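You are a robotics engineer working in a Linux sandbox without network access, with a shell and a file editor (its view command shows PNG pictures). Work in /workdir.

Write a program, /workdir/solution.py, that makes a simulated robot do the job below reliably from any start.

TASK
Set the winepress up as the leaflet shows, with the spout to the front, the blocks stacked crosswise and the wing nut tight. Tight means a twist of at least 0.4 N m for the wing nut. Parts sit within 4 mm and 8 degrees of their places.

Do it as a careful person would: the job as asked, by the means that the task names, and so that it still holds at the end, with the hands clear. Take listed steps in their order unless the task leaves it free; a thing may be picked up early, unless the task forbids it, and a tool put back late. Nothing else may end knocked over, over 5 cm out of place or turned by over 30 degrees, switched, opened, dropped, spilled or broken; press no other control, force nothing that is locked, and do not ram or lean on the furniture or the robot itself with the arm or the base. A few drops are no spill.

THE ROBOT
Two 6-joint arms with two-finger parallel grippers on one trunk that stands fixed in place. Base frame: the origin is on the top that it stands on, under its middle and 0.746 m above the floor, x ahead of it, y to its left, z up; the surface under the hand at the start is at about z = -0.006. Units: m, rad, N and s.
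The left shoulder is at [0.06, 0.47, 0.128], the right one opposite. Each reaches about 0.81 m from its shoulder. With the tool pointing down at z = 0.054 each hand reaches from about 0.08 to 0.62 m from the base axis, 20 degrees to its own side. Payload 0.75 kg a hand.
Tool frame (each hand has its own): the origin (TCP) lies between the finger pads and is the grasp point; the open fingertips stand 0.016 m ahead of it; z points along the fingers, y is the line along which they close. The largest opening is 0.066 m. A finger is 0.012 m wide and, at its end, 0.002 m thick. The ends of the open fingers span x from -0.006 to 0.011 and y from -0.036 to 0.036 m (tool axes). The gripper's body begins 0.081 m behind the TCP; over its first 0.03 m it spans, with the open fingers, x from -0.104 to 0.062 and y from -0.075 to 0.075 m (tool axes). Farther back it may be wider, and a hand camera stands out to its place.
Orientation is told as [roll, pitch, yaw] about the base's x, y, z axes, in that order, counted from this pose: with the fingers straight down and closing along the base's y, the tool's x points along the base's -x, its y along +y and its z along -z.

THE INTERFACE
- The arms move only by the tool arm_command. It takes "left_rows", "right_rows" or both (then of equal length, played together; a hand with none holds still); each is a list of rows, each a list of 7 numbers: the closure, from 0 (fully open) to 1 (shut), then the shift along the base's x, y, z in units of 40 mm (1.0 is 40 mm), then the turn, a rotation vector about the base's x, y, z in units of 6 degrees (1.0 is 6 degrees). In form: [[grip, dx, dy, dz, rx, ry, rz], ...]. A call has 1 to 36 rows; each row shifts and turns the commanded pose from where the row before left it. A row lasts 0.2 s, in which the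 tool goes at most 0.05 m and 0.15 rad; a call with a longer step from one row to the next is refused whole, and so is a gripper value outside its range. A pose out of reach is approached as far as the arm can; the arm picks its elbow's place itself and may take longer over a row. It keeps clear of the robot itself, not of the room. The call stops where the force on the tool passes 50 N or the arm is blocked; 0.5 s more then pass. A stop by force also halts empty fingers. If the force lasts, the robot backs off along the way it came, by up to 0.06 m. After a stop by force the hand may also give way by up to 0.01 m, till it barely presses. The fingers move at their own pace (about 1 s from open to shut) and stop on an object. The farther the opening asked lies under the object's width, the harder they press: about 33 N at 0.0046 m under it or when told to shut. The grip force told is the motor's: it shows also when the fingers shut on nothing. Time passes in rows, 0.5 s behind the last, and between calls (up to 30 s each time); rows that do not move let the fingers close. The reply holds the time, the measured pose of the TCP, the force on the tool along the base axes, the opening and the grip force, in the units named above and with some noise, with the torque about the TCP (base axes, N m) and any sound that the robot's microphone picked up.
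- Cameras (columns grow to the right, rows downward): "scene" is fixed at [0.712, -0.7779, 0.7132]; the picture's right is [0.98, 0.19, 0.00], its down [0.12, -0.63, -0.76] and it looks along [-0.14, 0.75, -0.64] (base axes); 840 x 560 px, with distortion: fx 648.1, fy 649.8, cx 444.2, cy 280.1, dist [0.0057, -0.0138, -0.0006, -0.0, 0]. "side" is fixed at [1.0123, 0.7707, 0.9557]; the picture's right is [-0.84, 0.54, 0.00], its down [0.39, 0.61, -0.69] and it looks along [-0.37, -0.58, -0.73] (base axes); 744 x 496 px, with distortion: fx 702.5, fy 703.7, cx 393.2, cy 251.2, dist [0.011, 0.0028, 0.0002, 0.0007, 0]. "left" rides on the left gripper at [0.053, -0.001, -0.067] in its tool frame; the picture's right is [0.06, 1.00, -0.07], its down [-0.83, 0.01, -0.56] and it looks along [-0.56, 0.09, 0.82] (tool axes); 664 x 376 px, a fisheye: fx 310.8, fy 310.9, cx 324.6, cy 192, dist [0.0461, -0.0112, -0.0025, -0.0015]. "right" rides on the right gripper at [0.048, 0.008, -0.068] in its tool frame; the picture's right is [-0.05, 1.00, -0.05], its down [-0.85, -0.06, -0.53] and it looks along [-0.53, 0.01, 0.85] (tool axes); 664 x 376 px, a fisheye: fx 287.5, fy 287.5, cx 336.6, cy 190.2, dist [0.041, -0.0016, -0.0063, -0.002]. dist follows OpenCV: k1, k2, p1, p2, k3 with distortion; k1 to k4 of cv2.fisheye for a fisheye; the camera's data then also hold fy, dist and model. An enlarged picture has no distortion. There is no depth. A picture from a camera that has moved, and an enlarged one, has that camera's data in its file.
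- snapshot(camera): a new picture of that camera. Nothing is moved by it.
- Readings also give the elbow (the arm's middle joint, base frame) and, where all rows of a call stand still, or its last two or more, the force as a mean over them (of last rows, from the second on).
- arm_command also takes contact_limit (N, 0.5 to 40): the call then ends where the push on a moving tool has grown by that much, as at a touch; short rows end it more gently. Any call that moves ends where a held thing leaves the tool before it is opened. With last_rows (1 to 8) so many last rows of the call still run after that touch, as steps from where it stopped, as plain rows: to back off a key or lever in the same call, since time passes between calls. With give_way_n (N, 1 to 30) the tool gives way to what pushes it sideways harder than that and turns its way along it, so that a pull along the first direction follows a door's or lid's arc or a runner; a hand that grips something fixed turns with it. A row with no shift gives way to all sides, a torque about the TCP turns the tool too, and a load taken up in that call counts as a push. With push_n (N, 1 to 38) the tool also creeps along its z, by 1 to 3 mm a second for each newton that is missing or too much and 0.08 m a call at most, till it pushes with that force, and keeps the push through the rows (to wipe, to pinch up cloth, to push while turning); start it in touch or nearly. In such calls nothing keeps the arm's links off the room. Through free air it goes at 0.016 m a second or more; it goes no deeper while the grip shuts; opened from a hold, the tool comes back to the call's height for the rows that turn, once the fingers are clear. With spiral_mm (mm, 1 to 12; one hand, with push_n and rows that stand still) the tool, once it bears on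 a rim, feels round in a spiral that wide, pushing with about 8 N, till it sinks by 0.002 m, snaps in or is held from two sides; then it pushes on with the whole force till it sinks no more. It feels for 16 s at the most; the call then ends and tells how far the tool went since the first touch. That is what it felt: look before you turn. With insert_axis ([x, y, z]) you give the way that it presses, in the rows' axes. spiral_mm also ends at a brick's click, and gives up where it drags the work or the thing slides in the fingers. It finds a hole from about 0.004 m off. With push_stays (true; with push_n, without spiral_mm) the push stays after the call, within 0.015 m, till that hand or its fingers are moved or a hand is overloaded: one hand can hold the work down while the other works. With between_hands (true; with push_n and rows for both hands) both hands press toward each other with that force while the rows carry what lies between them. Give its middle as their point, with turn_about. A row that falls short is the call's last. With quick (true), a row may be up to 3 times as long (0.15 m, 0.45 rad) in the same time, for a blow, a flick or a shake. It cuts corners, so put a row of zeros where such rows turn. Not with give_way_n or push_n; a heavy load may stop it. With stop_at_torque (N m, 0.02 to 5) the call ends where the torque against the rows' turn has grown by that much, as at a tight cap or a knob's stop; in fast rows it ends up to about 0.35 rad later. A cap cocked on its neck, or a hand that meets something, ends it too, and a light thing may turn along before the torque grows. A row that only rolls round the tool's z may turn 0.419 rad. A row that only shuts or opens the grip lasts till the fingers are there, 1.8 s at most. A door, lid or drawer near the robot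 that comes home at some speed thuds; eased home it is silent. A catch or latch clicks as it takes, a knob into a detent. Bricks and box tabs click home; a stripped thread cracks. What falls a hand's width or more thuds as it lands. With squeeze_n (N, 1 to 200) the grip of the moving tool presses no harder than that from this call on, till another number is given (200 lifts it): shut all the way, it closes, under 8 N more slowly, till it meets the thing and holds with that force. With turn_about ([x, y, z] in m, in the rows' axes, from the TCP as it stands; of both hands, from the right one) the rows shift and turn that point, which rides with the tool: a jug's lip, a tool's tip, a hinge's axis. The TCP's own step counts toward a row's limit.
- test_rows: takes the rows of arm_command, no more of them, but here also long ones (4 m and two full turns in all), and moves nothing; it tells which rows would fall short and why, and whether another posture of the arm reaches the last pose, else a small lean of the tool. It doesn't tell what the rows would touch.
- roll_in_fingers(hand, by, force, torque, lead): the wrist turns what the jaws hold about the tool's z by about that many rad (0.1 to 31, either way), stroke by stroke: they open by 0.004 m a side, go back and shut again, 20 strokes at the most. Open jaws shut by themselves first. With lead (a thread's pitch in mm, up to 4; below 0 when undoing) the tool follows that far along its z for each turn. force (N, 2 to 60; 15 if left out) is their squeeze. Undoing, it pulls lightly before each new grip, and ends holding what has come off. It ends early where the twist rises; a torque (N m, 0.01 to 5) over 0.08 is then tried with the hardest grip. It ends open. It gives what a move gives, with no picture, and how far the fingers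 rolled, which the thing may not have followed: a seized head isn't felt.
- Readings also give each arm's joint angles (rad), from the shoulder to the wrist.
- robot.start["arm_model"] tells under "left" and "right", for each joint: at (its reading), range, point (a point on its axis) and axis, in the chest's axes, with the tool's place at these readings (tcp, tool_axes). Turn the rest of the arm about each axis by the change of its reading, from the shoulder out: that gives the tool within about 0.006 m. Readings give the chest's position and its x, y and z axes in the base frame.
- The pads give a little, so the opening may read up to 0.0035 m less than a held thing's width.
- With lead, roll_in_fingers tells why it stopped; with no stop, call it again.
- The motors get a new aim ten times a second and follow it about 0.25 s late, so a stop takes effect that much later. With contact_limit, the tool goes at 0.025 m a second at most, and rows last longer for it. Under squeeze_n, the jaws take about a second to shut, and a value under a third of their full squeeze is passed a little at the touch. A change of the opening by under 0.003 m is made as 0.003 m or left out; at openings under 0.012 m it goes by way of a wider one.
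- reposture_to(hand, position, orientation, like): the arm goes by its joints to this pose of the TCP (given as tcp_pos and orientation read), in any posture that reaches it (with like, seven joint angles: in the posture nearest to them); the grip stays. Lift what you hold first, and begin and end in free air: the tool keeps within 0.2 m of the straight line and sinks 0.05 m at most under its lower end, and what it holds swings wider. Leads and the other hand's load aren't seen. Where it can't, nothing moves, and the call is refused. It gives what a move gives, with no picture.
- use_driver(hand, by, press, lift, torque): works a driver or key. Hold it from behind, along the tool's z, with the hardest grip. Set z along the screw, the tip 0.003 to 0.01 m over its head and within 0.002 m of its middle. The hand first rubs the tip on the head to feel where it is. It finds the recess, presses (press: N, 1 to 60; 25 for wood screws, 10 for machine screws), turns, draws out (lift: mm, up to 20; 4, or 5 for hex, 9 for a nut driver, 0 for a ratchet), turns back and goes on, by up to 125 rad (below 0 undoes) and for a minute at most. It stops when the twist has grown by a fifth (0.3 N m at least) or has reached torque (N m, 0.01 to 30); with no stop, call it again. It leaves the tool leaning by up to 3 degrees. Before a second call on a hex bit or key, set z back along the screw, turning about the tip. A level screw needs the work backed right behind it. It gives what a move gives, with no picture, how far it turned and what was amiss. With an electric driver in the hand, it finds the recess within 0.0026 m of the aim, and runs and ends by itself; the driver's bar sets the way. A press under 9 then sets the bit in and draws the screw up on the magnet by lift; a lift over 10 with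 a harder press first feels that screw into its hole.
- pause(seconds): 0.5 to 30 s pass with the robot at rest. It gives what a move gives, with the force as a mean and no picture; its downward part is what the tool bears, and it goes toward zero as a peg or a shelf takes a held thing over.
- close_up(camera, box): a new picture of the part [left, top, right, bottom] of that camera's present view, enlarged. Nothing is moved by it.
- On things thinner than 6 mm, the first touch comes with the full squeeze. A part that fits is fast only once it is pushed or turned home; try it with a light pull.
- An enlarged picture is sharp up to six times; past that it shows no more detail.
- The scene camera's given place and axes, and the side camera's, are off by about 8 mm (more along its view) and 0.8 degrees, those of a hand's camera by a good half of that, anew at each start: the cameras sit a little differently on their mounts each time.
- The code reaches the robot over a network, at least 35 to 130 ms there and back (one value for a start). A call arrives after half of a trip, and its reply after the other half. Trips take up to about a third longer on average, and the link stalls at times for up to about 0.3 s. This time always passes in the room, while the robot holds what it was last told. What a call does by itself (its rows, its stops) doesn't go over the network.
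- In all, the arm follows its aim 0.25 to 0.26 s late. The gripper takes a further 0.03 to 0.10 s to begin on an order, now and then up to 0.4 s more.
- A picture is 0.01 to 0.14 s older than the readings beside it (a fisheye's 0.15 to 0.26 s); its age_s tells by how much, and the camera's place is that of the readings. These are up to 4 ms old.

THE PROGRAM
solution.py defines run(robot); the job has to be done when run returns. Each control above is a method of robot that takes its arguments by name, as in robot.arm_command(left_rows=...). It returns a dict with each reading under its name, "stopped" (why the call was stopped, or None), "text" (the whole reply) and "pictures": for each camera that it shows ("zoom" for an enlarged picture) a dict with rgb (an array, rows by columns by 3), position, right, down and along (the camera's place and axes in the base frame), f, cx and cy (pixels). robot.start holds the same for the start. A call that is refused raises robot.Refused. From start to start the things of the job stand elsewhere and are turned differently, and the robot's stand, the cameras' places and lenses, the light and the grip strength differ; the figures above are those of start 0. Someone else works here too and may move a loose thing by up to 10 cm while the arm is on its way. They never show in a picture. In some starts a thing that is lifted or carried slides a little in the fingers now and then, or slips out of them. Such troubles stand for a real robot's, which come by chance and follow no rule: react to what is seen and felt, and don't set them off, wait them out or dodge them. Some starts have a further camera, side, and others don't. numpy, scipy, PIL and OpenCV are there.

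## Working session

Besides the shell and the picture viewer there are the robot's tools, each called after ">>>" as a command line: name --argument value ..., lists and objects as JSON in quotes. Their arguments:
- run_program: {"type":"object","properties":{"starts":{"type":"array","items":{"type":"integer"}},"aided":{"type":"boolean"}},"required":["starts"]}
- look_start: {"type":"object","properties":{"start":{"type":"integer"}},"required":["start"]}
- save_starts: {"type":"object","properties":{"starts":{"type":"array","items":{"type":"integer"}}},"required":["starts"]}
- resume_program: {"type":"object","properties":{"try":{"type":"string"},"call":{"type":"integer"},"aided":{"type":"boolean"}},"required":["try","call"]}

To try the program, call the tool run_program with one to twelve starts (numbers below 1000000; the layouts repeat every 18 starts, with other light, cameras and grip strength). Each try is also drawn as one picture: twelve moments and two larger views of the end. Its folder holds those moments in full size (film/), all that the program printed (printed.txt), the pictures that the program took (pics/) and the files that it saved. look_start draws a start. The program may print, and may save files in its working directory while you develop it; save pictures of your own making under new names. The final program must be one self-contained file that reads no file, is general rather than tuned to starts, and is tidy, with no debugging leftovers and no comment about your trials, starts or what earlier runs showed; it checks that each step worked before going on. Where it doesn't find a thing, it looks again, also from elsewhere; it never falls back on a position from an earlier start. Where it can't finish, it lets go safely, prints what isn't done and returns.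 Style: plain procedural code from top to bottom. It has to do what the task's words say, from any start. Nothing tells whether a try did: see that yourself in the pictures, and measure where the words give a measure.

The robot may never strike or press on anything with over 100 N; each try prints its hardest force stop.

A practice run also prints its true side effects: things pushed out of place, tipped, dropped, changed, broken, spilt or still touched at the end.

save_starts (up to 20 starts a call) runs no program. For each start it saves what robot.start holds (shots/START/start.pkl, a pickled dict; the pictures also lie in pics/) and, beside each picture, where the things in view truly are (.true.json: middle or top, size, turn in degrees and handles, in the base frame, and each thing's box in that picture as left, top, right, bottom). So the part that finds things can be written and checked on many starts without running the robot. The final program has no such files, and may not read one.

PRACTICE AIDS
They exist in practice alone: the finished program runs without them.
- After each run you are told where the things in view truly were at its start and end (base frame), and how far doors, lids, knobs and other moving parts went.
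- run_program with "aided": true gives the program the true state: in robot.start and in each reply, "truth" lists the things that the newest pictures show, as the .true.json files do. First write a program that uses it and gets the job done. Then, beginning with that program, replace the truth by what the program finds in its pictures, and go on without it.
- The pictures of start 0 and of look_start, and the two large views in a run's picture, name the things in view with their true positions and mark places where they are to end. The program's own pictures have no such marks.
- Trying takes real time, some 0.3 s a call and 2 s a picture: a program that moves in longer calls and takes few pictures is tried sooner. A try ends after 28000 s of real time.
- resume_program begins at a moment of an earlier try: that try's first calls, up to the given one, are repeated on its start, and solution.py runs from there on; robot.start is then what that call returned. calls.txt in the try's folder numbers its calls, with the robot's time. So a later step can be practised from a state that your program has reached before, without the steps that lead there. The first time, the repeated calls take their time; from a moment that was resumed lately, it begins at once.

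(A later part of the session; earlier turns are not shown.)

>>> run_program --starts '[124,127,129,131,132,134,138,139,141,142,157,160]' --aided true

```text
start 124: the program ran to its end; ended at 1224 s after 727 calls; force stops 0; side effects: none; picture: runs/057_start124/film.png
truly, at the start (base frame, m): winepress stand middle [0.448, -0.093, 0.111], turned 80.0 degrees; juice pan middle [0.459, -0.341, 0.022], turned 91.0 degrees; pulp basket middle [0.416, 0.118, 0.044], turned 40.0 degrees; half moon board middle [0.387, -0.491, 0.023], turned 132.0 degrees; half moon board middle [0.628, -0.445, 0.023], turned -160.0 degrees; press block middle [0.584, 0.051, 0.018], turned -9.0 degrees; press block middle [0.559, 0.113, 0.018], turned 16.0 degrees; press block middle [0.555, 0.177, 0.018], turned -170.0 degrees; press block middle [0.567, 0.229, 0.018], turned -156.0 degrees; pressure plate middle [0.379, 0.25, 0.02], turned -69.0 degrees; wing nut middle [0.575, -0.313, 0.025], turned 78.0 degrees; winepress leaflet middle [0.202, -0.098, 0.13], turned 94.0 degrees; winepress work board middle [0.496, -0.11, 0.003], turned 89.0 degrees
truly, at the end (base frame, m): winepress stand middle [0.418, -0.037, 0.111], turned 79.0 degrees; juice pan middle [0.448, -0.044, 0.054], turned 79.0 degrees; pulp basket middle [0.436, -0.041, 0.081], turned 79.0 degrees; half moon board middle [0.44, -0.016, 0.114], turned 79.0 degrees; half moon board middle [0.432, -0.062, 0.113], turned -101.0 degrees; press block middle [0.438, -0.02, 0.156], turned -12.0 degrees; press block middle [0.415, -0.035, 0.137], turned -103.0 degrees; press block middle [0.456, -0.044, 0.137], turned 79.0 degrees; press block middle [0.431, -0.061, 0.156], turned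 -11.0 degrees; pressure plate middle [0.434, -0.041, 0.177], turned -38.0 degrees; wing nut middle [0.436, -0.041, 0.204], turned 7.0 degrees; winepress leaflet middle [0.202, -0.098, 0.13], turned 94.0 degrees; winepress work board middle [0.496, -0.11, 0.003], turned 89.0 degrees
The winepress is set up, and its wing nut took 0.60 N m.

start 127: the program ran to its end; ended at 1298 s after 769 calls; force stops 0; side effects: none; picture: runs/057_start127/film.png
truly, at the start (base frame, m): winepress stand middle [0.458, 0.004, 0.111], turned 95.0 degrees; juice pan middle [0.473, -0.166, 0.023], turned -61.0 degrees; pulp basket middle [0.432, 0.199, 0.046], turned -62.0 degrees; half moon board middle [0.45, -0.406, 0.019], turned -4.0 degrees; half moon board middle [0.533, -0.329, 0.024], turned 44.0 degrees; press block middle [0.576, 0.19, 0.02], turned -166.0 degrees; press block middle [0.548, 0.223, 0.02], turned 14.0 degrees; press block middle [0.538, 0.297, 0.02], turned 13.0 degrees; press block middle [0.555, 0.365, 0.02], turned 23.0 degrees; pressure plate middle [0.379, 0.353, 0.021], turned 72.0 degrees; wing nut middle [0.6, -0.121, 0.026], turned 135.0 degrees; winepress leaflet middle [0.21, -0.077, 0.132], turned 98.0 degrees; winepress work board middle [0.505, 0.026, 0.005], turned 93.0 degrees
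truly, at the end (base frame, m): winepress stand middle [0.453, 0.02, 0.111], turned 89.0 degrees; juice pan middle [0.483, 0.019, 0.055], turned 89.0 degrees; pulp basket middle [0.471, 0.02, 0.081], turned -91.0 degrees; half moon board middle [0.47, 0.043, 0.114], turned 90.0 degrees; half moon board middle [0.469, -0.003, 0.113], turned -91.0 degrees; press block middle [0.448, 0.02, 0.137], turned 86.0 degrees; press block middle [0.491, 0.019, 0.137], turned -91.0 degrees; press block middle [0.471, 0.04, 0.156], turned -2.0 degrees; press block middle [0.468, -0.003, 0.156], turned 178.0 degrees; pressure plate middle [0.469, 0.019, 0.176], turned -23.0 degrees; wing nut middle [0.471, 0.02, 0.202], turned 25.0 degrees; winepress leaflet middle [0.21, -0.077, 0.132], turned 98.0 degrees; winepress work board middle [0.506, 0.026, 0.005], turned 93.0 degrees
The winepress is set up, and its wing nut took 0.79 N m.

start 129: the program ran to its end; ended at 1066 s after 656 calls; force stops 0; side effects: none; picture: runs/057_start129/film.png
truly, at the start (base frame, m): winepress stand middle [0.456, -0.024, 0.11], turned -3.0 degrees; juice pan middle [0.397, -0.271, 0.017], turned 124.0 degrees; pulp basket middle [0.433, 0.183, 0.04], turned -66.0 degrees; half moon board middle [0.317, -0.407, 0.017], turned -37.0 degrees; half moon board middle [0.555, -0.423, 0.017], turned -141.0 degrees; press block middle [0.544, 0.118, 0.013], turned 0.0 degrees; press block middle [0.554, 0.16, 0.013], turned 1.0 degrees; press block middle [0.545, 0.2, 0.013], turned -2.0 degrees; press block middle [0.549, 0.31, 0.013], turned -138.0 degrees; pressure plate middle [0.375, 0.389, 0.008], turned -144.0 degrees; wing nut middle [0.562, -0.216, 0.019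], turned -34.0 degrees; winepress leaflet middle [0.171, -0.053, 0.123], turned 87.0 degrees; winepress work board middle [0.463, -0.048, -0.003], turned 88.0 degrees
truly, at the end (base frame, m): winepress stand middle [0.405, 0.021, 0.11], turned -6.0 degrees; juice pan middle [0.401, -0.012, 0.05], turned -6.0 degrees; pulp basket middle [0.402, 0.002, 0.078], turned -7.0 degrees; half moon board middle [0.378, 0.006, 0.112], turned 174.0 degrees; half moon board middle [0.427, -0.001, 0.112], turned -6.0 degrees; press block middle [0.405, 0.025, 0.137], turned -5.0 degrees; press block middle [0.401, -0.019, 0.137], turned -5.0 degrees; press block middle [0.424, 0.0, 0.157], turned -95.0 degrees; press block middle [0.38, 0.004, 0.157], turned 84.0 degrees; pressure plate middle [0.403, 0.003, 0.178], turned 115.0 degrees; wing nut middle [0.402, 0.002, 0.207], turned -116.0 degrees; winepress leaflet middle [0.171, -0.053, 0.123], turned 87.0 degrees; winepress work board middle [0.462, -0.048, -0.003], turned 88.0 degrees
Mishap: the plate is not where it was.
The winepress is set up, and its wing nut took 0.70 N m.

start 131: the program ran to its end; ended at 1238 s after 738 calls; force stops 0; side effects: none; picture: runs/057_start131/film.png
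truly, at the start (base frame, m): winepress stand middle [0.437, 0.007, 0.112], turned 92.0 degrees; juice pan middle [0.443, -0.211, 0.022], turned -34.0 degrees; pulp basket middle [0.375, 0.232, 0.045], turned 124.0 degrees; half moon board middle [0.405, -0.383, 0.023], turned -157.0 degrees; half moon board middle [0.617, -0.29, 0.023], turned -171.0 degrees; press block middle [0.532, 0.137, 0.018], turned -169.0 degrees; press block middle [0.523, 0.215, 0.018], turned 1.0 degrees; press block middle [0.54, 0.28, 0.018], turned 169.0 degrees; press block middle [0.517, 0.335, 0.018], turned -22.0 degrees; pressure plate middle [0.374, 0.376, 0.02], turned 38.0 degrees; wing nut middle [0.619, -0.133, 0.025], turned -81.0 degrees; winepress leaflet middle [0.195, -0.057, 0.13], turned 91.0 degrees; winepress work board middle [0.486, 0.003, 0.003], turned 96.0 degrees
truly, at the end (base frame, m): winepress stand middle [0.442, 0.011, 0.112], turned 87.0 degrees; juice pan middle [0.474, 0.009, 0.055], turned 87.0 degrees; pulp basket middle [0.461, 0.009, 0.082], turned 87.0 degrees; half moon board middle [0.463, 0.033, 0.115], turned 87.0 degrees; half moon board middle [0.459, -0.015, 0.115], turned -93.0 degrees; press block middle [0.439, 0.011, 0.139], turned 84.0 degrees; press block middle [0.483, 0.008, 0.139], turned -93.0 degrees; press block middle [0.462, 0.031, 0.158], turned 176.0 degrees; press block middle [0.457, -0.012, 0.158], turned -4.0 degrees; pressure plate middle [0.46, 0.009, 0.179], turned -58.0 degrees; wing nut middle [0.461, 0.01, 0.207], turned -114.0 degrees; winepress leaflet middle [0.195, -0.057, 0.13], turned 91.0 degrees; winepress work board middle [0.486, 0.003, 0.003], turned 96.0 degrees
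The winepress is set up, and its wing nut took 0.62 N m.

start 132: the program ran to its end; ended at 1119 s after 685 calls; force stops 0; side effects: none; picture: runs/057_start132/film.png
truly, at the start (base frame, m): winepress stand middle [0.452, 0.033, 0.114], turned 104.0 degrees; juice pan middle [0.437, -0.166, 0.022], turned 8.0 degrees; pulp basket middle [0.435, 0.273, 0.045], turned -140.0 degrees; half moon board middle [0.438, -0.371, 0.018], turned -17.0 degrees; half moon board middle [0.593, -0.322, 0.023], turned 42.0 degrees; press block middle [0.592, 0.207, 0.018], turned 12.0 degrees; press block middle [0.548, 0.25, 0.018], turned 8.0 degrees; press block middle [0.573, 0.326, 0.018], turned 30.0 degrees; press block middle [0.573, 0.382, 0.018], turned 7.0 degrees; pressure plate middle [0.466, 0.421, 0.019], turned 150.0 degrees; wing nut middle [0.587, -0.068, 0.025], turned -174.0 degrees; winepress leaflet middle [0.193, 0.149, 0.129], turned 92.0 degrees; winepress work board middle [0.492, 0.053, 0.002], turned 90.0 degrees
truly, at the end (base frame, m): winepress stand middle [0.434, 0.039, 0.114], turned 102.0 degrees; juice pan middle [0.465, 0.045, 0.056], turned 102.0 degrees; pulp basket middle [0.452, 0.042, 0.083], turned 101.0 degrees; half moon board middle [0.456, 0.018, 0.117], turned -78.0 degrees; half moon board middle [0.448, 0.066, 0.117], turned 101.0 degrees; press block middle [0.43, 0.038, 0.142], turned -77.0 degrees; press block middle [0.473, 0.047, 0.142], turned -78.0 degrees; press block middle [0.447, 0.064, 0.161], turned 13.0 degrees; press block middle [0.457, 0.021, 0.162], turned -167.0 degrees; pressure plate middle [0.453, 0.042, 0.183], turned -174.0 degrees; wing nut middle [0.453, 0.043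, 0.211], turned -29.0 degrees; winepress leaflet middle [0.193, 0.149, 0.129], turned 92.0 degrees; winepress work board middle [0.481, 0.053, 0.002], turned 89.0 degrees
The winepress is set up, and its wing nut took 0.77 N m.

start 134: the program ran to its end; ended at 1235 s after 723 calls; force stops 0; side effects: none; picture: runs/057_start134/film.png
truly, at the start (base frame, m): winepress stand middle [0.452, -0.035, 0.11], turned 98.0 degrees; juice pan middle [0.475, -0.207, 0.019], turned -46.0 degrees; pulp basket middle [0.377, 0.213, 0.042], turned 76.0 degrees; half moon board middle [0.479, -0.347, 0.02], turned -164.0 degrees; half moon board middle [0.625, -0.33, 0.02], turned 36.0 degrees; press block middle [0.546, 0.136, 0.015], turned -10.0 degrees; press block middle [0.514, 0.206, 0.015], turned 27.0 degrees; press block middle [0.553, 0.259, 0.015], turned -4.0 degrees; press block middle [0.517, 0.3, 0.015], turned -167.0 degrees; pressure plate middle [0.381, 0.376, 0.017], turned -128.0 degrees; wing nut middle [0.604, -0.098, 0.022], turned -136.0 degrees; winepress leaflet middle [0.172, -0.042, 0.126], turned 98.0 degrees; winepress work board middle [0.484, -0.006, 0.0], turned 96.0 degrees
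truly, at the end (base frame, m): winepress stand middle [0.413, 0.022, 0.11], turned 97.0 degrees; juice pan middle [0.445, 0.025, 0.052], turned 97.0 degrees; pulp basket middle [0.432, 0.025, 0.079], turned 96.0 degrees; half moon board middle [0.435, -0.001, 0.113], turned -83.0 degrees; half moon board middle [0.429, 0.05, 0.113], turned 97.0 degrees; press block middle [0.455, 0.026, 0.137], turned -81.0 degrees; press block middle [0.411, 0.021, 0.137], turned -82.0 degrees; press block middle [0.429, 0.044, 0.156], turned 8.0 degrees; press block middle [0.435, 0.003, 0.156], turned 9.0 degrees; pressure plate middle [0.432, 0.025, 0.177], turned -119.0 degrees; wing nut middle [0.432, 0.024, 0.205], turned 51.0 degrees; winepress leaflet middle [0.172, -0.042, 0.126], turned 98.0 degrees; winepress work board middle [0.484, -0.006, 0.0], turned 96.0 degrees
The winepress is set up, and its wing nut took 0.64 N m.

start 138: the program ran to its end; ended at 1356 s after 832 calls; force stops 0; side effects: none; picture: runs/057_start138/film.png
truly, at the start (base frame, m): winepress stand middle [0.554, -0.023, 0.11], turned -107.0 degrees; juice pan middle [0.403, -0.363, 0.02], turned 12.0 degrees; pulp basket middle [0.451, 0.172, 0.043], turned -88.0 degrees; half moon board middle [0.631, -0.229, 0.021], turned 155.0 degrees; half moon board middle [0.58, -0.422, 0.017], turned -29.0 degrees; press block middle [0.615, 0.153, 0.017], turned 11.0 degrees; press block middle [0.565, 0.229, 0.017], turned 5.0 degrees; press block middle [0.576, 0.267, 0.017], turned 4.0 degrees; press block middle [0.571, 0.322, 0.017], turned 147.0 degrees; pressure plate middle [0.445, 0.368, 0.018], turned 158.0 degrees; wing nut middle [0.641, -0.127, 0.023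], turned 120.0 degrees; yellow t-shirt middle [0.382, 0.719, 0.027], its own corners (two of the hem, then the upper outer ends) [[0.46, 0.73, -0.003], [0.389, 0.716, -0.003], [0.325, 0.813, -0.004], [0.442, 0.646, -0.004]], the middle of its top edge [0.297, 0.735, 0.0], 21% lying open; winepress leaflet middle [0.2, -0.045, 0.128], turned 89.0 degrees; winepress work board middle [0.526, -0.003, 0.001], turned 94.0 degrees
truly, at the end (base frame, m): winepress stand middle [0.474, -0.018, 0.11], turned -129.0 degrees; juice pan middle [0.451, 0.001, 0.053], turned -130.0 degrees; pulp basket middle [0.46, -0.006, 0.079], turned -130.0 degrees; half moon board middle [0.444, -0.024, 0.112], turned -130.0 degrees; half moon board middle [0.475, 0.013, 0.112], turned 50.0 degrees; press block middle [0.443, 0.008, 0.136], turned -130.0 degrees; press block middle [0.476, -0.019, 0.136], turned -130.0 degrees; press block middle [0.445, -0.022, 0.155], turned -41.0 degrees; press block middle [0.473, 0.009, 0.155], turned 139.0 degrees; pressure plate middle [0.46, -0.006, 0.175], turned 56.0 degrees; wing nut middle [0.46, -0.006, 0.202], turned -155.0 degrees; winepress leaflet middle [0.2, -0.045, 0.128], turned 89.0 degrees; winepress work board middle [0.526, -0.002, 0.001], turned 94.0 degrees
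Mishap: the moon is not where it was.
The winepress is set up, and its wing nut took 0.67 N m.

start 139: the program ran to its end; ended at 958 s after 535 calls; force stops 0; side effects: none; picture: runs/057_start139/film.png
truly, at the start (base frame, m): winepress stand middle [0.553, 0.061, 0.115], turned -18.0 degrees; juice pan middle [0.456, -0.177, 0.025], turned -79.0 degrees; pulp basket middle [0.476, 0.231, 0.048], turned 43.0 degrees; half moon board middle [0.442, -0.321, 0.026], turned -58.0 degrees; half moon board middle [0.541, -0.36, 0.026], turned 6.0 degrees; press block middle [0.624, 0.187, 0.021], turned 25.0 degrees; press block middle [0.597, 0.217, 0.021], turned 20.0 degrees; press block middle [0.611, 0.292, 0.021], turned -158.0 degrees; press block middle [0.612, 0.354, 0.021], turned -13.0 degrees; pressure plate middle [0.486, 0.407, 0.023], turned -45.0 degrees; wing nut middle [0.623, -0.176, 0.028], turned -1.0 degrees; winepress leaflet middle [0.228, 0.121, 0.132], turned 82.0 degrees; winepress work board middle [0.527, 0.033, 0.006], turned 85.0 degrees
truly, at the end (base frame, m): winepress stand middle [0.485, 0.083, 0.115], turned -19.0 degrees; juice pan middle [0.476, 0.055, 0.058], turned -19.0 degrees; pulp basket middle [0.481, 0.067, 0.084], turned -20.0 degrees; half moon board middle [0.506, 0.063, 0.117], turned -9.0 degrees; half moon board middle [0.457, 0.073, 0.117], turned 165.0 degrees; press block middle [0.599, 0.212, 0.021], turned 7.0 degrees; press block middle [0.593, 0.231, 0.021], turned 8.0 degrees; press block middle [0.611, 0.292, 0.021], turned -158.0 degrees; press block middle [0.612, 0.354, 0.021], turned -13.0 degrees; pressure plate middle [0.486, 0.407, 0.023], turned -45.0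 degrees; wing nut middle [0.623, -0.176, 0.028], turned -1.0 degrees; winepress leaflet middle [0.228, 0.121, 0.132], turned 82.0 degrees; winepress work board middle [0.527, 0.033, 0.006], turned 85.0 degrees
Mishap: something is in the left hand's way.
Mishap: the block is not where it was.
Mishap: something is in the left hand's way.
Mishap: something is in the left hand's way.
Mishap: something is in the left hand's way.
Mishap: something is in the left hand's way.
Mishap: something is in the left hand's way.
Mishap: something is in the left hand's way.
Mishap: something is in the left hand's way.
Mishap: something is in the left hand's way.
Giving up: something is in the left hand's way.
Not done: the half moons in place, the lower blocks in place, the upper blocks in place, the plate in place, the wing nut in place, the wing nut tight.

start 141: the program ran to its end; ended at 1347 s after 812 calls; force stops 0; side effects: none; picture: runs/057_start141/film.png
truly, at the start (base frame, m): winepress stand middle [0.477, 0.055, 0.114], turned 94.0 degrees; juice pan middle [0.498, -0.132, 0.023], turned 87.0 degrees; pulp basket middle [0.402, 0.252, 0.046], turned -171.0 degrees; half moon board middle [0.461, -0.336, 0.024], turned 77.0 degrees; half moon board middle [0.614, -0.3, 0.024], turned 90.0 degrees; press block middle [0.546, 0.208, 0.019], turned 8.0 degrees; press block middle [0.53, 0.264, 0.019], turned -151.0 degrees; press block middle [0.532, 0.326, 0.019], turned 16.0 degrees; press block middle [0.544, 0.389, 0.019], turned -170.0 degrees; pressure plate middle [0.307, 0.436, 0.018], turned 66.0 degrees; wing nut middle [0.654, -0.037, 0.026], turned -81.0 degrees; winepress leaflet middle [0.193, 0.063, 0.131], turned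 93.0 degrees; winepress work board middle [0.515, 0.05, 0.004], turned 98.0 degrees
truly, at the end (base frame, m): winepress stand middle [0.46, 0.068, 0.114], turned 94.0 degrees; juice pan middle [0.492, 0.069, 0.056], turned 94.0 degrees; pulp basket middle [0.48, 0.068, 0.083], turned 94.0 degrees; half moon board middle [0.478, 0.093, 0.117], turned 94.0 degrees; half moon board middle [0.48, 0.046, 0.117], turned -86.0 degrees; press block middle [0.499, 0.07, 0.141], turned -86.0 degrees; press block middle [0.457, 0.067, 0.141], turned 94.0 degrees; press block middle [0.478, 0.091, 0.16], turned 4.0 degrees; press block middle [0.481, 0.047, 0.16], turned -177.0 degrees; pressure plate middle [0.478, 0.068, 0.181], turned -95.0 degrees; wing nut middle [0.479, 0.069, 0.209], turned -57.0 degrees; winepress leaflet middle [0.193, 0.063, 0.131], turned 93.0 degrees; winepress work board middle [0.515, 0.05, 0.004], turned 98.0 degrees
Mishap: the block is not where it was.
The winepress is set up, and its wing nut took 0.78 N m.

start 142: the program ran to its end; ended at 1286 s after 782 calls; force stops 0; side effects: none; picture: runs/057_start142/film.png
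truly, at the start (base frame, m): winepress stand middle [0.448, -0.093, 0.111], turned 80.0 degrees; juice pan middle [0.459, -0.341, 0.022], turned 91.0 degrees; pulp basket middle [0.416, 0.119, 0.044], turned 40.0 degrees; half moon board middle [0.387, -0.491, 0.023], turned 132.0 degrees; half moon board middle [0.628, -0.445, 0.023], turned -160.0 degrees; press block middle [0.584, 0.051, 0.018], turned -9.0 degrees; press block middle [0.559, 0.113, 0.018], turned 16.0 degrees; press block middle [0.555, 0.177, 0.018], turned -170.0 degrees; press block middle [0.567, 0.229, 0.018], turned -156.0 degrees; pressure plate middle [0.379, 0.25, 0.02], turned -69.0 degrees; wing nut middle [0.575, -0.313, 0.025], turned 78.0 degrees; winepress leaflet middle [0.202, -0.098, 0.13], turned 94.0 degrees; winepress work board middle [0.496, -0.11, 0.003], turned 89.0 degrees
truly, at the end (base frame, m): winepress stand middle [0.429, -0.084, 0.111], turned 80.0 degrees; juice pan middle [0.458, -0.089, 0.054], turned 80.0 degrees; pulp basket middle [0.446, -0.087, 0.081], turned 80.0 degrees; half moon board middle [0.451, -0.064, 0.114], turned 80.0 degrees; half moon board middle [0.442, -0.11, 0.114], turned -100.0 degrees; press block middle [0.425, -0.083, 0.137], turned -101.0 degrees; press block middle [0.467, -0.09, 0.137], turned -99.0 degrees; press block middle [0.45, -0.067, 0.156], turned -9.0 degrees; press block middle [0.443, -0.107, 0.156], turned -9.0 degrees; pressure plate middle [0.447, -0.087, 0.177], turned -14.0 degrees; wing nut middle [0.446, -0.087, 0.204], turned 20.0 degrees; winepress leaflet middle [0.202, -0.098, 0.13], turned 94.0 degrees; winepress work board middle [0.496, -0.11, 0.003], turned 89.0 degrees
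Mishap: the basket is not where it was.
The winepress is set up, and its wing nut took 0.67 N m.

start 157: the program ran to its end; ended at 1515 s after 858 calls; force stops 0; side effects: none; picture: runs/057_start157/film.png
truly, at the start (base frame, m): winepress stand middle [0.553, 0.061, 0.115], turned -18.0 degrees; juice pan middle [0.456, -0.177, 0.025], turned -79.0 degrees; pulp basket middle [0.476, 0.231, 0.048], turned 43.0 degrees; half moon board middle [0.442, -0.322, 0.026], turned -58.0 degrees; half moon board middle [0.541, -0.36, 0.026], turned 6.0 degrees; press block middle [0.624, 0.187, 0.021], turned 25.0 degrees; press block middle [0.597, 0.217, 0.021], turned 20.0 degrees; press block middle [0.611, 0.292, 0.021], turned -158.0 degrees; press block middle [0.612, 0.354, 0.021], turned -13.0 degrees; pressure plate middle [0.486, 0.407, 0.023], turned -45.0 degrees; wing nut middle [0.623, -0.176, 0.028], turned -1.0 degrees; winepress leaflet middle [0.228, 0.121, 0.132], turned 82.0 degrees; winepress work board middle [0.527, 0.033, 0.006], turned 85.0 degrees
truly, at the end (base frame, m): winepress stand middle [0.486, 0.084, 0.115], turned -18.0 degrees; juice pan middle [0.477, 0.055, 0.058], turned -18.0 degrees; pulp basket middle [0.481, 0.067, 0.084], turned -18.0 degrees; half moon board middle [0.502, 0.06, 0.117], turned -18.0 degrees; half moon board middle [0.458, 0.074, 0.117], turned 162.0 degrees; press block middle [0.46, 0.072, 0.16], turned -107.0 degrees; press block middle [0.474, 0.046, 0.141], turned -17.0 degrees; press block middle [0.486, 0.086, 0.141], turned 163.0 degrees; press block middle [0.499, 0.06, 0.161], turned -106.0 degrees; pressure plate middle [0.481, 0.066, 0.181], turned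 -2.0 degrees; wing nut middle [0.48, 0.067, 0.209], turned -73.0 degrees; winepress leaflet middle [0.228, 0.121, 0.132], turned 82.0 degrees; winepress work board middle [0.527, 0.033, 0.006], turned 85.0 degrees
Mishap: the block is not where it was.
Mishap: something is in the left hand's way.
Mishap: the block is not where it was.
Mishap: the block is not where it was.
The winepress is set up, and its wing nut took 0.64 N m.

start 160: the program ran to its end; ended at 1424 s after 844 calls; force stops 0; side effects: none; picture: runs/057_start160/film.png
truly, at the start (base frame, m): winepress stand middle [0.448, -0.093, 0.111], turned 80.0 degrees; juice pan middle [0.459, -0.341, 0.022], turned 91.0 degrees; pulp basket middle [0.416, 0.118, 0.044], turned 40.0 degrees; half moon board middle [0.387, -0.491, 0.023], turned 132.0 degrees; half moon board middle [0.628, -0.445, 0.023], turned -160.0 degrees; press block middle [0.584, 0.051, 0.018], turned -9.0 degrees; press block middle [0.559, 0.113, 0.018], turned 16.0 degrees; press block middle [0.555, 0.177, 0.018], turned -170.0 degrees; press block middle [0.567, 0.229, 0.018], turned -156.0 degrees; pressure plate middle [0.379, 0.25, 0.02], turned -69.0 degrees; wing nut middle [0.575, -0.313, 0.025], turned 78.0 degrees; winepress leaflet middle [0.202, -0.098, 0.13], turned 94.0 degrees; winepress work board middle [0.496, -0.11, 0.003], turned 89.0 degrees
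truly, at the end (base frame, m): winepress stand middle [0.44, -0.068, 0.111], turned 73.0 degrees; juice pan middle [0.469, -0.076, 0.054], turned 73.0 degrees; pulp basket middle [0.457, -0.072, 0.081], turned 73.0 degrees; half moon board middle [0.463, -0.05, 0.114], turned 72.0 degrees; half moon board middle [0.45, -0.094, 0.114], turned -107.0 degrees; press block middle [0.463, -0.053, 0.156], turned -16.0 degrees; press block middle [0.438, -0.068, 0.137], turned -106.0 degrees; press block middle [0.478, -0.079, 0.137], turned 74.0 degrees; press block middle [0.451, -0.093, 0.156], turned -16.0 degrees; pressure plate middle [0.458, -0.073, 0.177], turned 22.0 degrees; wing nut middle [0.457, -0.073, 0.204], turned 24.0 degrees; winepress leaflet middle [0.202, -0.098, 0.13], turned 94.0 degrees; winepress work board middle [0.496, -0.11, 0.003], turned 89.0 degrees
Mishap: no free way for the right arm.
Mishap: the block is not where it was.
The winepress is set up, and its wing nut took 0.72 N m.
```

```bash
cd /workdir && export OMP_NUM_THREADS=1 OPENBLAS_NUM_THREADS=1 && python3 dev/judge.py 057; grep -H "ALIGN" runs/057*/log.txt | grep block | sed 's/runs.057_start//; s/.log.txt//' | cut -c1-150;  grep -v "glide\|travel\|look\|TURN" runs/057_start139/log.txt | cut -c1-190 | awk '/STEP moon/{p=1} p' | head -75
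```

```text
057_start124 OK  pa 1.2 ba 0.6 mo 1.6 mo 1.7 lo 1.6/2 lo 0.9 up 2.0 up 1.1 pl 2.0 nu 0.5 gap -0.2 2745s
057_start127 OK  pa 0.6 ba 0.3 mo 1.5 mo 1.7 lo 2.3/3 lo 0.8 up 0.5 up 3.3 pl 2.1 nu 0.3 gap -0.8 2829s
057_start129 OK  pa 1.6 ba 1.1 mo 0.9 mo 1.7 lo 1.3 lo 1.1 up 1.1 up 1.4 pl 1.4 nu 1.0 gap 0.6 2460s
057_start131 OK  pa 1.1 ba 1.4 mo 1.5 mo 1.4 lo 0.3/3 lo 1.5 up 0.6 up 2.5 pl 1.2 nu 0.5 gap 0.4 2792s
057_start132 OK  pa 1.1 ba 1.2 mo 0.9 mo 2.0 lo 1.3 lo 1.1 up 1.1 up 0.8 pl 1.1 nu 0.5 gap -0.3 2521s
057_start134 OK  pa 1.2 ba 0.8 mo 2.0 mo 1.6 lo 1.1 lo 2.3/2 up 1.8 up 1.1/2 pl 1.2 nu 0.5 gap 0.1 2731s
057_start138 OK  pa 1.0 ba 0.9 mo 1.4 mo 1.5 lo 0.9 lo 1.5 up 1.9/2 up 1.0/2 pl 1.3 nu 0.5 gap -0.2 2940s
057_start139 BAD pa 1.7 ba 2.5 mo 6.9/10! mo 0.8/4 lo 208.2/26! lo 241.7/26! up 230.5/64! up 242.3/64! pl 376.6! nu 281.2! gap -22.5 2303s
057_start141 OK  pa 1.5 ba 1.9 mo 1.2 mo 0.6 lo 0.8 lo 1.2 up 1.1 up 1.4 pl 1.5 nu 0.5 gap 0.2 2883s
057_start142 OK  pa 1.3 ba 1.0 mo 0.4 mo 1.0 lo 1.5 lo 1.2 up 1.0 up 1.1 pl 0.3 nu 1.0 gap -0.2 2807s
057_start157 OK  pa 0.8 ba 0.9 mo 1.3 mo 0.7 lo 1.3 lo 0.9 up 1.5/2 up 1.5 pl 1.2 nu 0.6 gap 0.5 3140s
057_start160 OK  pa 1.1 ba 1.5 mo 1.7 mo 1.9 lo 1.2 lo 0.8 up 0.9 up 0.8 pl 0.7 nu 0.6 gap -0.2 2910s
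131:c345 t576 ALIGN block 4 at [517.9 331.8   6.2] reach 0.478 off -5
131:c345 t576 ALIGNED False block 4 at [517.9 331.8   6.2] reach 0.478 off -5
139:c230 t408 ALIGN block 1 at [624.7 186.6  10.4] reach 0.632 off 52
139:c243 t436 ALIGNED True block 1 at [613.7 195.4  10.3] reach 0.618 off 46
139:c243 t436 ALIGN block 1 at [613.7 195.4  10.3] reach 0.618 off 46
139:c254 t461 ALIGNED True block 1 at [739.2 329.2  11.1] reach 0.694 off -85
139:c284 t514 ALIGN block 1 at [607.1 201.7  11.2] reach 0.609 off 42
139:c296 t546 ALIGNED True block 1 at [686.1  59.8  15.7] reach 0.748 off -62
157:c226 t394 ALIGN block 3 at [624.4 189.8   9.8] reach 0.630 off 52
157:c240 t423 ALIGNED True block 3 at [614.7 197.6   9.9] reach 0.618 off 48
157:c240 t423 ALIGN block 3 at [614.7 197.6   9.9] reach 0.618 off 48
157:c250 t446 ALIGNED True block 3 at [728.  269.3  16.2] reach 0.698 off -78
157:c387 t653 ALIGN block 1 at [617.6 188.8   9.8] reach 0.624 off 44
157:c406 t695 ALIGN block 1 at [617.7 188.8   9.5] reach 0.625 off 44
157:c418 t736 ALIGNED True block 1 at [620.2 170.4  10. ] reach 0.635 off 28
157:c418 t736 ALIGN block 1 at [620.2 170.4  10. ] reach 0.635 off 28
157:c428 t764 ALIGNED True block 1 at [618.4 158.8   9.5] reach 0.639 off 19
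157:c428 t764 ALIGN block 1 at [618.4 158.8   9.5] reach 0.639 off 19
157:c428 t764 ALIGNED False block 1 at [618.4 158.8   9.5] reach 0.639 off 19
157:c487 t889 ALIGN block 3 at [669.3 390.    9.2] reach 0.614 off -4
157:c487 t889 ALIGNED False block 3 at [669.3 390.    9.2] reach 0.614 off -4
c157 t283 STEP moon
c157 t283 PLAN 2.3 right moon 2 goal
c160 t292 PICK moon 2 right at [ 429.5 -302.8   10.3] grip [ 24.2 -10.6  23.2] tilt 53 wall 992
c168 t306   shut right 0.0123
c169 t308  mass 0.040
c170 t308 PLAN 1.3 right moon 2 goal
c170 t308  put_on
c174 t316  line_up
c181 t323  sinks True 10.0
c184 t325  sinks True 2.0
c186 t329  let_go
c192 t334 SITS True moon 2 [ 0.5  0.3 -0.1 -0.1 -0.1 -0.2] | moon 2 true [ 0.6  0.7 91. ] y-1 t0 err [-0.2  0.   0.7] y1 t0
c192 t334 PLAN 1.2 right moon 1 goal
c192 t334 PICK moon 1 right at [ 517.9 -363.5   10.5] grip [24.2 10.6 23.2] tilt 53 wall 1086
c202 t357   shut right 0.0123
c203 t359  mass 0.036
c204 t359 PLAN 1.6 right moon 1 goal
c204 t359  put_on
c209 t386  line_up
c220 t398  sinks True 10.0
c223 t400  sinks True 2.0
c224 t402  let_go
c230 t408 SITS True moon 1 [-0.5  0.4  0.  -0.  -0.2  0. ] | moon 1 true [-0.5 -0.5 91. ] y-180 t0 err [-0.1  0.7  0.7] y0 t0
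c230 t408 SITS True moon 2 [ 0.5  0.2 -0.  -0.2 -0.1 -0.2] | moon 2 true [ 0.6  0.7 91. ] y-1 t0 err [-0.2 -0.   0.8] y1 t0
c230 t408 STEP lower
c230 t408 PLAN 11.0 left block 1 goal
c230 t408 ALIGN block 1 at [624.7 186.6  10.4] reach 0.632 off 52
c236 t424   shut left 0.0
c243 t436 SURVEY missing [] s 0.966/0.965 [ 0. -1. -1.] front -0 wall 1261
c243 t436 ALIGNED True block 1 at [613.7 195.4  10.3] reach 0.618 off 46
c243 t436 PLAN 14.0 left block 1 goal
c243 t436 ALIGN block 1 at [613.7 195.4  10.3] reach 0.618 off 46
c246 t448   shut left 0.0
c254 t461 SURVEY missing [] s 0.966/0.965 [ 0. -1. -1.] front -0 block 1 [127. -24.   1.] y-84 block 2 [ 1. -3.  0.] y4 wall 1305
c254 t461 ALIGNED True block 1 at [739.2 329.2  11.1] reach 0.694 off -85
c254 t461 PLAN 1.1 left block 2 goal
c254 t461 PICK block 2 left at [597.1 216.2  10.4] grip [-21.3   0.   11.1] tilt 27 wall 1305
c256 t469 JUMP block 2 [-1.3  3.8 -0.   0.1  0.  -3.7]
c262 t478 PRINT Mishap: something is in the left hand's way.
c262 t478 RECOVER
c262 t478 SURVEY missing [] s 0.966/0.965 [ 0. -1. -1.] front -0 block 1 [134. -22.  -4.] y-77 wall 1325
c265 t478 MISPLACED [] pa(1,1 y0) ba(1,1 y-1) mo(-1,-0 y-180) mo(1,1 y-1)
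c265 t478 STEP lower
c265 t478 PLAN 1.9 left block 2 goal
c265 t478 PICK block 2 left at [595.9 219.8  10.3] grip [-21.3  -0.   11.1] tilt 30 wall 1336
c271 t495 PRINT Mishap: the block is not where it was.
c271 t495 RECOVER
c282 t514 SURVEY missing [] s 0.966/0.965 [ 0. -1. -1.] front -0 wall 1392
c284 t514 MISPLACED [] pa(1,1 y0) ba(1,1 y-1) mo(-1,-0 y-180) mo(1,1 y-1)
c284 t514 STEP lower
c284 t514 PLAN 7.7 left block 1 goal
c284 t514 ALIGN block 1 at [607.1 201.7  11.2] reach 0.609 off 42
c289 t535   shut left 0.0
c296 t546 SURVEY missing [] s 0.966/0.965 [ 0. -1. -1.] front -0 block 1 [  87. -147.    5.] y75 block 2 [ 1. -6.  0.] y6 wall 1443
c296 t546 ALIGNED True block 1 at [686.1  59.8  15.7] reach 0.748 off -62
c296 t546 PLAN 3.6 left block 2 goal
c296 t546 PICK block 2 left at [595.6 219.6  10.4] grip [-30.9  -0.   11.1] tilt 27 wall 1444
c298 t555 JUMP block 2 [-1.5  6.8 -0.   0.   0.  -5.7]
c304 t564 PRINT Mishap: something is in the left hand's way.
c304 t564 RECOVER
c304 t564 SURVEY missing [] s 0.966/0.965 [ 0. -1. -1.] front -0 block 1 [  87. -147.    5.] y75 wall 1470
c307 t564 MISPLACED [] pa(1,1 y0) ba(1,1 y-1) mo(-1,-0 y-180) mo(1,1 y-1)
c307 t564 STEP lower
c307 t564 PLAN 3.9 left block 2 goal
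c307 t564 PICK block 2 left at [594.2 226.1  10.2] grip [-30.9  -0.   11.1] tilt 30 wall 1481
c318 t590 PRINT Mishap: something is in the left hand's way.
c318 t590 RECOVER
c318 t590 SURVEY missing [] s 0.966/0.965 [ 0. -1. -1.] front -0 block 1 [  86. -147.    5.] y75 wall 1529
c321 t590 MISPLACED [] pa(1,1 y0) ba(1,1 y-1) mo(-1,-0 y-180) mo(1,1 y-1)
c321 t590 STEP lower
c321 t590 PLAN 3.2 left block 2 goal
c323 t596 PICK block 2 left at [593.9 227.5  10.4] grip [-21.3   0.   11.1] tilt 37 wall 1561
c333 t617 PRINT Mishap: something is in the left hand's way.
c333 t617 RECOVER
c333 t617 SURVEY missing [] s 0.966/0.965 [ 0. -1. -1.] front -0 block 1 [  88. -148.    5.] y75 wall 1605
```

```bash
cd /workdir && sed -n 1,130p src/g_search.py; grep -v "glide\|travel\|look\|TURN" runs/057_start139/log.txt | cut -c1-190 | tail -42
```

```text
# ---------------------------------------------------------------- finding things

SEARCHED = np.array([[0.15, -0.7], [0.8, 0.7]])
# For each kind: the turn after which it looks alike, the step of the turns to try, and a match that leaves no doubt.
SEARCHES = {"stand": (120, 12, 0.65), "basket": (180, 12, 0.6), "pan": (360, 12, 0.48), "plate": (1, 1, 0.6),
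            "block": (180, 6, 0.7), "nut": (180, 10, 0.58), "moon": (360, 10, 0.62)}
CELL = 0.0025
SURE_MATCH = 0.42


def seen_from_above(view, height):
    """A picture's edge directions as they would lie on a level plane at this height, over the searched area."""
    y, x = np.meshgrid(*[np.arange(*SEARCHED[:, axis], CELL) for axis in (1, 0)], indexing="ij")
    points = apply(inverse(place(eye(view["camera"]))), np.dstack([x, y, np.full(x.shape, height)]))
    pixels = project(view, points)
    inside = (in_picture(view, pixels) & (points[..., 2] > 0.02)).astype(np.uint8)
    smooth = cv2.GaussianBlur(view["rgb"], (0, 0), 0.3 * CELL * view["f"] / np.median(norm(points[::9, ::9])))
    directions = prepared({"rgb": sample(smooth, pixels)}, None)["directions"] * cv2.erode(inside, np.ones((5, 5)))[..., None]
    return cv2.GaussianBlur(directions, (0, 0), 0.7) - 0.7 * cv2.GaussianBlur(directions, (0, 0), 5)


def board_level():
    """The height of the board: that of the stand's feet, or till they are found a board's thickness over the table."""
    return place("stand")[2, 3] if known(["stand"]) else 0.006


def candidates(view, name):
    """The upright poses at which the top edges of a thing agree best with a picture, with their scores."""
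    note(view["reply"])
    model, ground = SHAPES[kind(name)], board_level()
    on_top = model["sharp"] & (np.abs(model["along"][:, 2]) < 0.7) & (np.maximum(model["face_a"][:, 2], model["face_b"][:, 2]) > 0.7)
    points, along = model["points"][on_top] * factors(name), model["along"][on_top]
    layers, reach = np.round(points[:, 2] / 0.008), int(norm(points[:, :2]).max() / CELL) + 2
    fields = {layer: cv2.split(seen_from_above(view, ground + points[layers == layer, 2].mean())) for layer in np.unique(layers)}
    turns, scores = about(Z, np.arange(0, *SEARCHES[kind(name)][:2]) * DEG), []
    for turned in turns:
        cells = np.round(apply(turned, points)[:, 1::-1] / CELL).astype(int) + reach
        wanted, score = doubled(unit(np.cross(apply(turned, along), Z))) / len(points), 0
        for layer, channels in fields.items():
            template = np.zeros((2 * reach + 1, 2 * reach + 1, 2), np.float32)
            np.add.at(template, tuple(cells[layers == layer].T), wanted[layers == layer])
            score += sum(cv2.filter2D(field, -1, part, borderType=cv2.BORDER_CONSTANT) for field, part in zip(channels, cv2.split(template)))
        scores.append(score)
    best = np.max(scores, 0)
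    peaks = np.nonzero((best == cv2.dilate(best, np.ones((5, 5)))) & (best > 0.08))
    poses = frame(np.c_[SEARCHED[0] + CELL * np.c_[peaks[::-1]], np.full(len(peaks[0]), ground)]) @ turns[np.argmax(scores, 0)[peaks]]
    probes = apply(inverse(place(eye(view["camera"]))) @ poses, skin(name)[:12])
    possible = (hidden(probes.reshape(-1, 3), screens(view["camera"])).reshape(-1, 12).mean(1) < 0.45) & ~overlaps(name, poses)
    return [(score, pose, view) for score, pose in zip(best[peaks][possible], poses[possible])]


def overlaps(name, poses, things=THINGS[2:], share=0.15):
    """For each pose, whether a thing would cover the same ground there as another one of these, with more than a share of it."""
    taken = np.vstack([-X] + [apply(place(thing), skin(thing)) for thing in known(things) if thing != name and not carrier(thing)])
    return np.isfinite(cKDTree(taken[:, :2]).query(apply(poses, skin(name)[:100])[..., :2], distance_upper_bound=0.0015)[0]).mean(-1) > share


def enter(name, pose):
    """Starts a thing's entry at a pose that was found in pictures which have been fitted to the stand."""
    assume(name, pose, np.array([0.009, 0.009, 0, 0, 0, 0.05]) * (name == "stand"))
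    tied = np.eye(len(state["doubt"]))
    tied[entry(name)] = np.linalg.solve(influence(name)[:, entry(name)], influence("stand"))
    state["doubt"] = tied @ state["doubt"] @ tied.T


def suppose(name, pose, views):
    """Starts a thing at a pose and fits it to these pictures in their order. Gives how well it matches on average."""
    enter(name, pose)
    swing = 0.007 / norm(skin(name)[:, :2]).max()
    tilt, matches = swing if name in PARTS else 0.002, []
    loosen([name], np.array([0.008, 0.008, 0.006, tilt, tilt, swing]), middle_of(name))
    for view in views:
        note(view["reply"])
        matches += fit(view, [name]).values()
        if np.mean(matches or [0]) < GOOD_MATCH:
            return 0.0
    return np.mean(matches)


def trial(name, pose, views):
    """How well a thing would match if it started at this pose, and where it would come to lie. Nothing is learned."""
    before = saved()
    result = suppose(name, pose, views), place(name)
    state.update(before)
    return result


def best_turned(name, pose, views, margin=0.0):
    """The turn of a round thing at which its legs, handles, wings or spout agree best. It has to beat the given one by a margin.

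    A turn at which they would hardly show counts as a middling match.
    """
    period, stride, _ = SEARCHES[name]
    poses = pose @ about(Z, wrapped(np.arange(0, period, stride / 2), period) * DEG)
    totals = np.zeros((len(poses), 2))
    for view in views:
        note(view["reply"])
        totals += [agreement(view, name, turned) for turned in poses]
    agreeing, showing = (totals + np.array([0.25, 1]) * (0.3 * totals.max() + 1)).T
    return poses[(agreeing / showing + margin * (np.arange(len(poses)) == 0)).argmax()]


def discover(what, views, sure):
    """Finds those missing things of a kind that match at least this well in these pictures, level with the board by preference."""
    if what != "stand" and not known(["stand"]):
        return
    missing, tried = [name for name in THINGS if kind(name) == what and not known([name])], []
    ranked = sorted((found for view in views for name in missing[:1] for found in candidates(view, name)), key=lambda found: -found[0])
    for _, pose, view in ranked[:8 + 6 * len(missing)]:
        if not any(match > SEARCHES[what][2] and norm(difference(pose, fitted)[:2]) < 0.008 for match, fitted, _ in tried):
            in_order = sorted(views, key=lambda further: further is not view)
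            match, fitted = trial(missing[0], pose, in_order)
            if match:
                match, fitted = trial(missing[0], best_turned(what, fitted, views) if what in ("stand", "basket", "pan") else fitted, in_order)
            tried.append((match, fitted, in_order))
    for match, fitted, in_order in sorted(tried, key=lambda found: 10 * abs(found[1][2, 3] - board_level()) - found[0]):
        if missing and match > sure and not overlaps(what, fitted):
            name = missing.pop(0)
            state["matches"][name] = suppose(name, fitted, in_order)


def find_board(views):
    """Looks for two pairs of parallel edges around the stand, in the sum of all pictures as seen from above."""
    centre, total, best = place("stand")[:3, 3], 0, (-np.inf,)
    for view in views:
        note(view["reply"])
        total = total + seen_from_above(view, centre[2])
    along, across = np.arange(-0.6, 0.6, CELL), np.arange(-0.3, 0.3, CELL)

    def edge_pair(offsets, strength, size):
c424 t780  let_go
c430 t786 SITS True moon 1 [ 0.3  0.  -0.  -0.  -0.1  0.3] | moon 1 true [ 0.1  0.8 91. ] y-180 t0 err [ 0.1 -0.8  0.7] y0 t0
c430 t786 PLAN 3.7 left moon 2 [328.6  -0.5 260. ]
c430 t786 PICK moon 2 left at [518.7 288.9   9.9] grip [24.2 21.3 23.2] tilt 45 wall 2012
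c442 t810   shut left 0.0123
c443 t812  mass 0.035
c444 t812 PLAN 3.2 left moon 2 [328.6  -0.5 260. ]
c444 t812  hold_out
c449 t828 PLAN 1.6 right moon 2 goal
c449 t828 PICK moon 2 right at [330.8  -1.1 260.3] grip [ 24.2 -21.3  23.2] tilt 52 wall 2065
c457 t841   shut right 0.0123
c461 t846 PLAN 1.0 right moon 2 goal
c464 t851  put_on
c470 t857  line_up
c482 t869  sinks True 10.0
c485 t872  sinks True 2.0
c486 t875  let_go
c492 t880 SITS True moon 2 [ 0.9 -1.3  0.1 -0.  -0.  -0.3] | moon 2 true [ 0.9 -0.2 91. ] y-1 t0 err [ 0.3 -0.4  1. ] y1 t0
c492 t880 SITS True moon 1 [ 0.5 -0.3  0.1 -0.  -0.1  0.1] | moon 1 true [ 0.1  0.4 91. ] y179 t0 err [ 0.4 -1.   0.8] y1 t0
c492 t880 PLAN 1.4 left block 2 goal
c495 t888 PICK block 2 left at [594.1 228.1  10. ] grip [-21.3   0.   11.1] tilt 27 wall 2164
c502 t900 PRINT Mishap: something is in the left hand's way.
c502 t900 RECOVER
c502 t900 SURVEY missing [] s 0.967/0.965 [ 0.  0. -1.] front -1 block 1 [  90. -149.    6.] y75 wall 2181
c505 t900 MISPLACED [] pa(1,2 y0) ba(1,2 y-1) mo(0,0 y179) mo(1,-0 y-1)
c505 t900 STEP lower
c505 t900 PLAN 1.9 left block 2 goal
c505 t900 PICK block 2 left at [593.6 229.   10. ] grip [-21.3   0.   11.1] tilt 30 wall 2187
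c513 t922 PRINT Mishap: something is in the left hand's way.
c513 t922 RECOVER
c513 t922 SURVEY missing [] s 0.967/0.965 [ 0.  0. -1.] front -1 block 1 [  89. -149.    6.] y75 wall 2219
c516 t922 MISPLACED [] pa(1,2 y0) ba(1,2 y-1) mo(0,0 y179) mo(1,-0 y-1)
c516 t922 STEP lower
c516 t922 PLAN 3.8 left block 2 goal
c518 t928 PICK block 2 left at [593.4 229.   10. ] grip [-21.3   0.   11.1] tilt 37 wall 2244
c527 t948 PRINT Mishap: something is in the left hand's way.
c527 t948 PRINT Giving up: something is in the left hand's way.
c535 t958 JUMP moon 1 [ 0.1  0.9 -0.  -0.   0.   2. ]
c535 t958 JUMP moon 2 [ 2.2  1.9 -0.  -0.  -0.  10.4]
c535 t958 MISPLACED ['moon 2'] pa(1,2 y0) ba(1,2 y-1) mo(0,2 y-176) mo(3,2 y10)
c535 t958 PRINT Not done: the half moons in place, the lower blocks in place, the upper blocks in place, the plate in place, the wing nut in place, the wing nut tight.
c535 t958 END wall 2303
```

```bash
cd /workdir && export OMP_NUM_THREADS=1 OPENBLAS_NUM_THREADS=1 && python3 dev/trace.py 057_start139 300 360 | cut -c1-200; python3 dev/trace.py 057_start139 492 540 | cut -c1-200; awk '/^c51[6-9]|^c52[0-9]/' runs/057_start139/log.txt | cut -c1-170; grep -B14 -A12 "no free way" runs/057_start160/log.txt | cut -c1-170
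```

```text
302 left st [479.  67.] -19 pa(1,1,33 y0) ba(1,1,36 y-1) mo(-0,-0,91 y-180) mo(1,1,91 y-1)
327 left st [479.  67.] -19 pa(1,1,33 y0) ba(1,1,36 y-1) mo(-1,1,91 y-180) mo(1,1,91 y-1)
341 left st [479.  67.] -19 pa(1,1,33 y0) ba(2,1,36 y-1) mo(0,0,91 y179) mo(2,2,91 y-5)
349 left st [479.  67.] -19 pa(1,1,33 y0) ba(2,1,36 y-1) mo(0,0,91 y179) mo(2,0,91 y-3)
354 left st [479.  66.] -19 pa(1,2,33 y0) ba(1,2,36 y-1) mo(0,1,91 y-165) mo(1,1,91 y11)
492 scene st [479.  66.] -19 pa(1,2,33 y0) ba(1,2,36 y-1) mo(0,0,91 y179) mo(1,-0,91 y-1)
530 left st [479.  66.] -19 pa(1,2,33 y0) ba(1,2,36 y-1) mo(0,2,91 y-176) mo(3,2,91 y10)
c516 t922   look left f-left:85 f+left:80 block1:33 block2:83 block3:84 block4:77 | block 2 true [ 55.5 192.   -0.2] y29 t0 err [-2.3  0.2  0.2] y0 t0
c516 t922   look right f-righ:79 f+righ:78 stand:77 pan:74 basket:72 moon1:77 moon2:69 block1:4 | block 2 true [ 55.5 192.   -0.2] y29 t0 err [-2.3  0.2  0.2] y0 t0
c516 t922   look scene stand:79 pan:79 basket:76 moon1:66 moon2:70 block1:45 block2:76 block4:76 plate:68 nut:75 f-left:81 f+left:76 | block 2 true [ 55.5 192.   -0.2] y2
c516 t922 TURN basket 0.0
c516 t922 MISPLACED [] pa(1,2 y0) ba(1,2 y-1) mo(0,0 y179) mo(1,-0 y-1)
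c516 t922 STEP lower
c516 t922 PLAN 3.8 left block 2 goal
c517 t928   travel right [-1.3 -0.2  1.6 -0.2  0.1 -0.1]
c518 t928   look right f-righ:75 f+righ:74 stand:59 pan:52 basket:57 moon1:56 moon2:58 block1:30 nut:64 | block 2 true [ 55.5 192.   -0.2] y29 t0 err [-2.3  0.1  0.2] y0 
c518 t928 PICK block 2 left at [593.4 229.   10. ] grip [-21.3   0.   11.1] tilt 37 wall 2244
c520 t940   travel left [ -2.7   3.2 -11.7   0.6   1.3  -0.5]
c521 t940   look left f-left:83 f+left:75 block1:77 block2:77 block3:81 block4:63 plate:67 | block 2 true [ 53.9 193.5  -0.2] y27 t0 err [-2.   0.3  0.2] y0 t0
c523 t943   glide left [-2.6  2.3 -4.1 -0.1  0.3  0.3]
c524 t945   glide left [-0.4 -0.5 -1.  -0.3  0.3 -0.2]
c525 t945   look left f-left:78 f+left:73 block2:82 block3:83 block4:68 | block 2 true [ 53.9 193.5  -0.2] y27 t0 err [-1.9  0.5  0.2] y0 t0
c526 t947   glide left [ 3.7 -2.9 16.4 -0.8 -1.8 -0.1]
c527 t948   glide left [ 4.1 -3.1 16.3 -1.  -1.8 -0.1]
c527 t948 PRINT Mishap: something is in the left hand's way.
c527 t948 PRINT Giving up: something is in the left hand's way.
c529 t955   travel left [ 6.2 -4.3 12.6 -1.3  0.6  0.1]
c213 t385   travel left [ 0.4 -2.9  3.  -0.1 -0.2 -0.5]
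c214 t385   look left f-left:63 f+left:77 stand:59 pan:59 basket:53 moon1:50 moon2:47 block2:86 block3:81 block4:82 nut:51 | moon 1 true [-0.1 -0.5 91.2] y-180 t0 err [ 0
c214 t385 PICK moon 2 right at [ 401.7 -510.8    7.7] grip [23.9 10.5 23. ] tilt 45 wall 1153
c216 t394   travel right [-1.2  0.1  6.4  1.1  1.7  0.6]
c217 t394   look right f-righ:73 f+righ:81 stand:66 pan:55 basket:66 moon2:79 nut:41 | moon 2 true [-431.1  -74.5    0.2] y59 t0 err [-1.2 -1.5  0.2] y0 t1
c219 t399   glide right [-0.7 -1.3 -1.5 -0.4 -0.2 -0.3]
c220 t399   look right f-righ:79 f+righ:84 moon2:76 nut:48 | moon 2 true [-431.1  -74.5    0.2] y59 t0 err [-1.1 -1.5  0.2] y0 t0
c221 t401   glide right [-0.7 -0.2  0.3 -0.2  0.   0.2]
c222 t402   shut right 0.0123
c223 t404   glide right [ 0.1  0.6 -2.3 -0.1  0.2 -0. ]
c223 t404  mass 0.040
c224 t404   look right f-righ:60 f+righ:75 moon2:69 nut:32 | moon 2 true [-430.5  -73.3   23.2] y59 t0 err [-1.  -2.7  0. ] y0 t0
c224 t404 PLAN 2.8 right moon 2 goal
c224 t404  put_on
c224 t404 PRINT Mishap: no free way for the right arm.
c224 t404 RECOVER
c224 t404 SURVEY missing [] s 0.958/0.956 [ 1. -1. -1.] front -0 wall 1178
c227 t404   look left f-left:77 f+left:73 stand:61 pan:61 basket:55 moon1:49 block2:86 block3:81 block4:81 nut:50 | moon 2 true [-430.5  -73.3   23.2] y59 t0 err [-1.  -2
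c227 t404   look right f+righ:81 moon2:74 | moon 2 true [-430.5  -73.3   23.2] y59 t0 err [-1.2 -2.5  0.1] y0 t0
c227 t404   look scene stand:71 pan:66 basket:71 moon1:71 block1:79 block3:83 plate:77 nut:69 | moon 2 true [-430.5  -73.3   23.2] y59 t0 err [-1.1 -2.9  0. ] y0 t0
c227 t404 TURN basket 0.0
c227 t404 MISPLACED [] pa(1,1 y-0) ba(0,-0 y-0) mo(-0,-0 y-180)
c227 t404 STEP moon
c227 t404 PLAN 6.0 right moon 2 [ 428.  -440.9    7.3]
c228 t411   travel left [-1.   0.2 -5.7  0.6  0.7  0.1]
c229 t411   look left f-left:79 f+left:74 stand:62 pan:54 basket:62 moon1:56 block2:76 block3:83 nut:54 | moon 2 true [-430.5  -73.3   23.2] y59 t0 err [-1.1 -2.9  0.1] y
c229 t411  put_down
```

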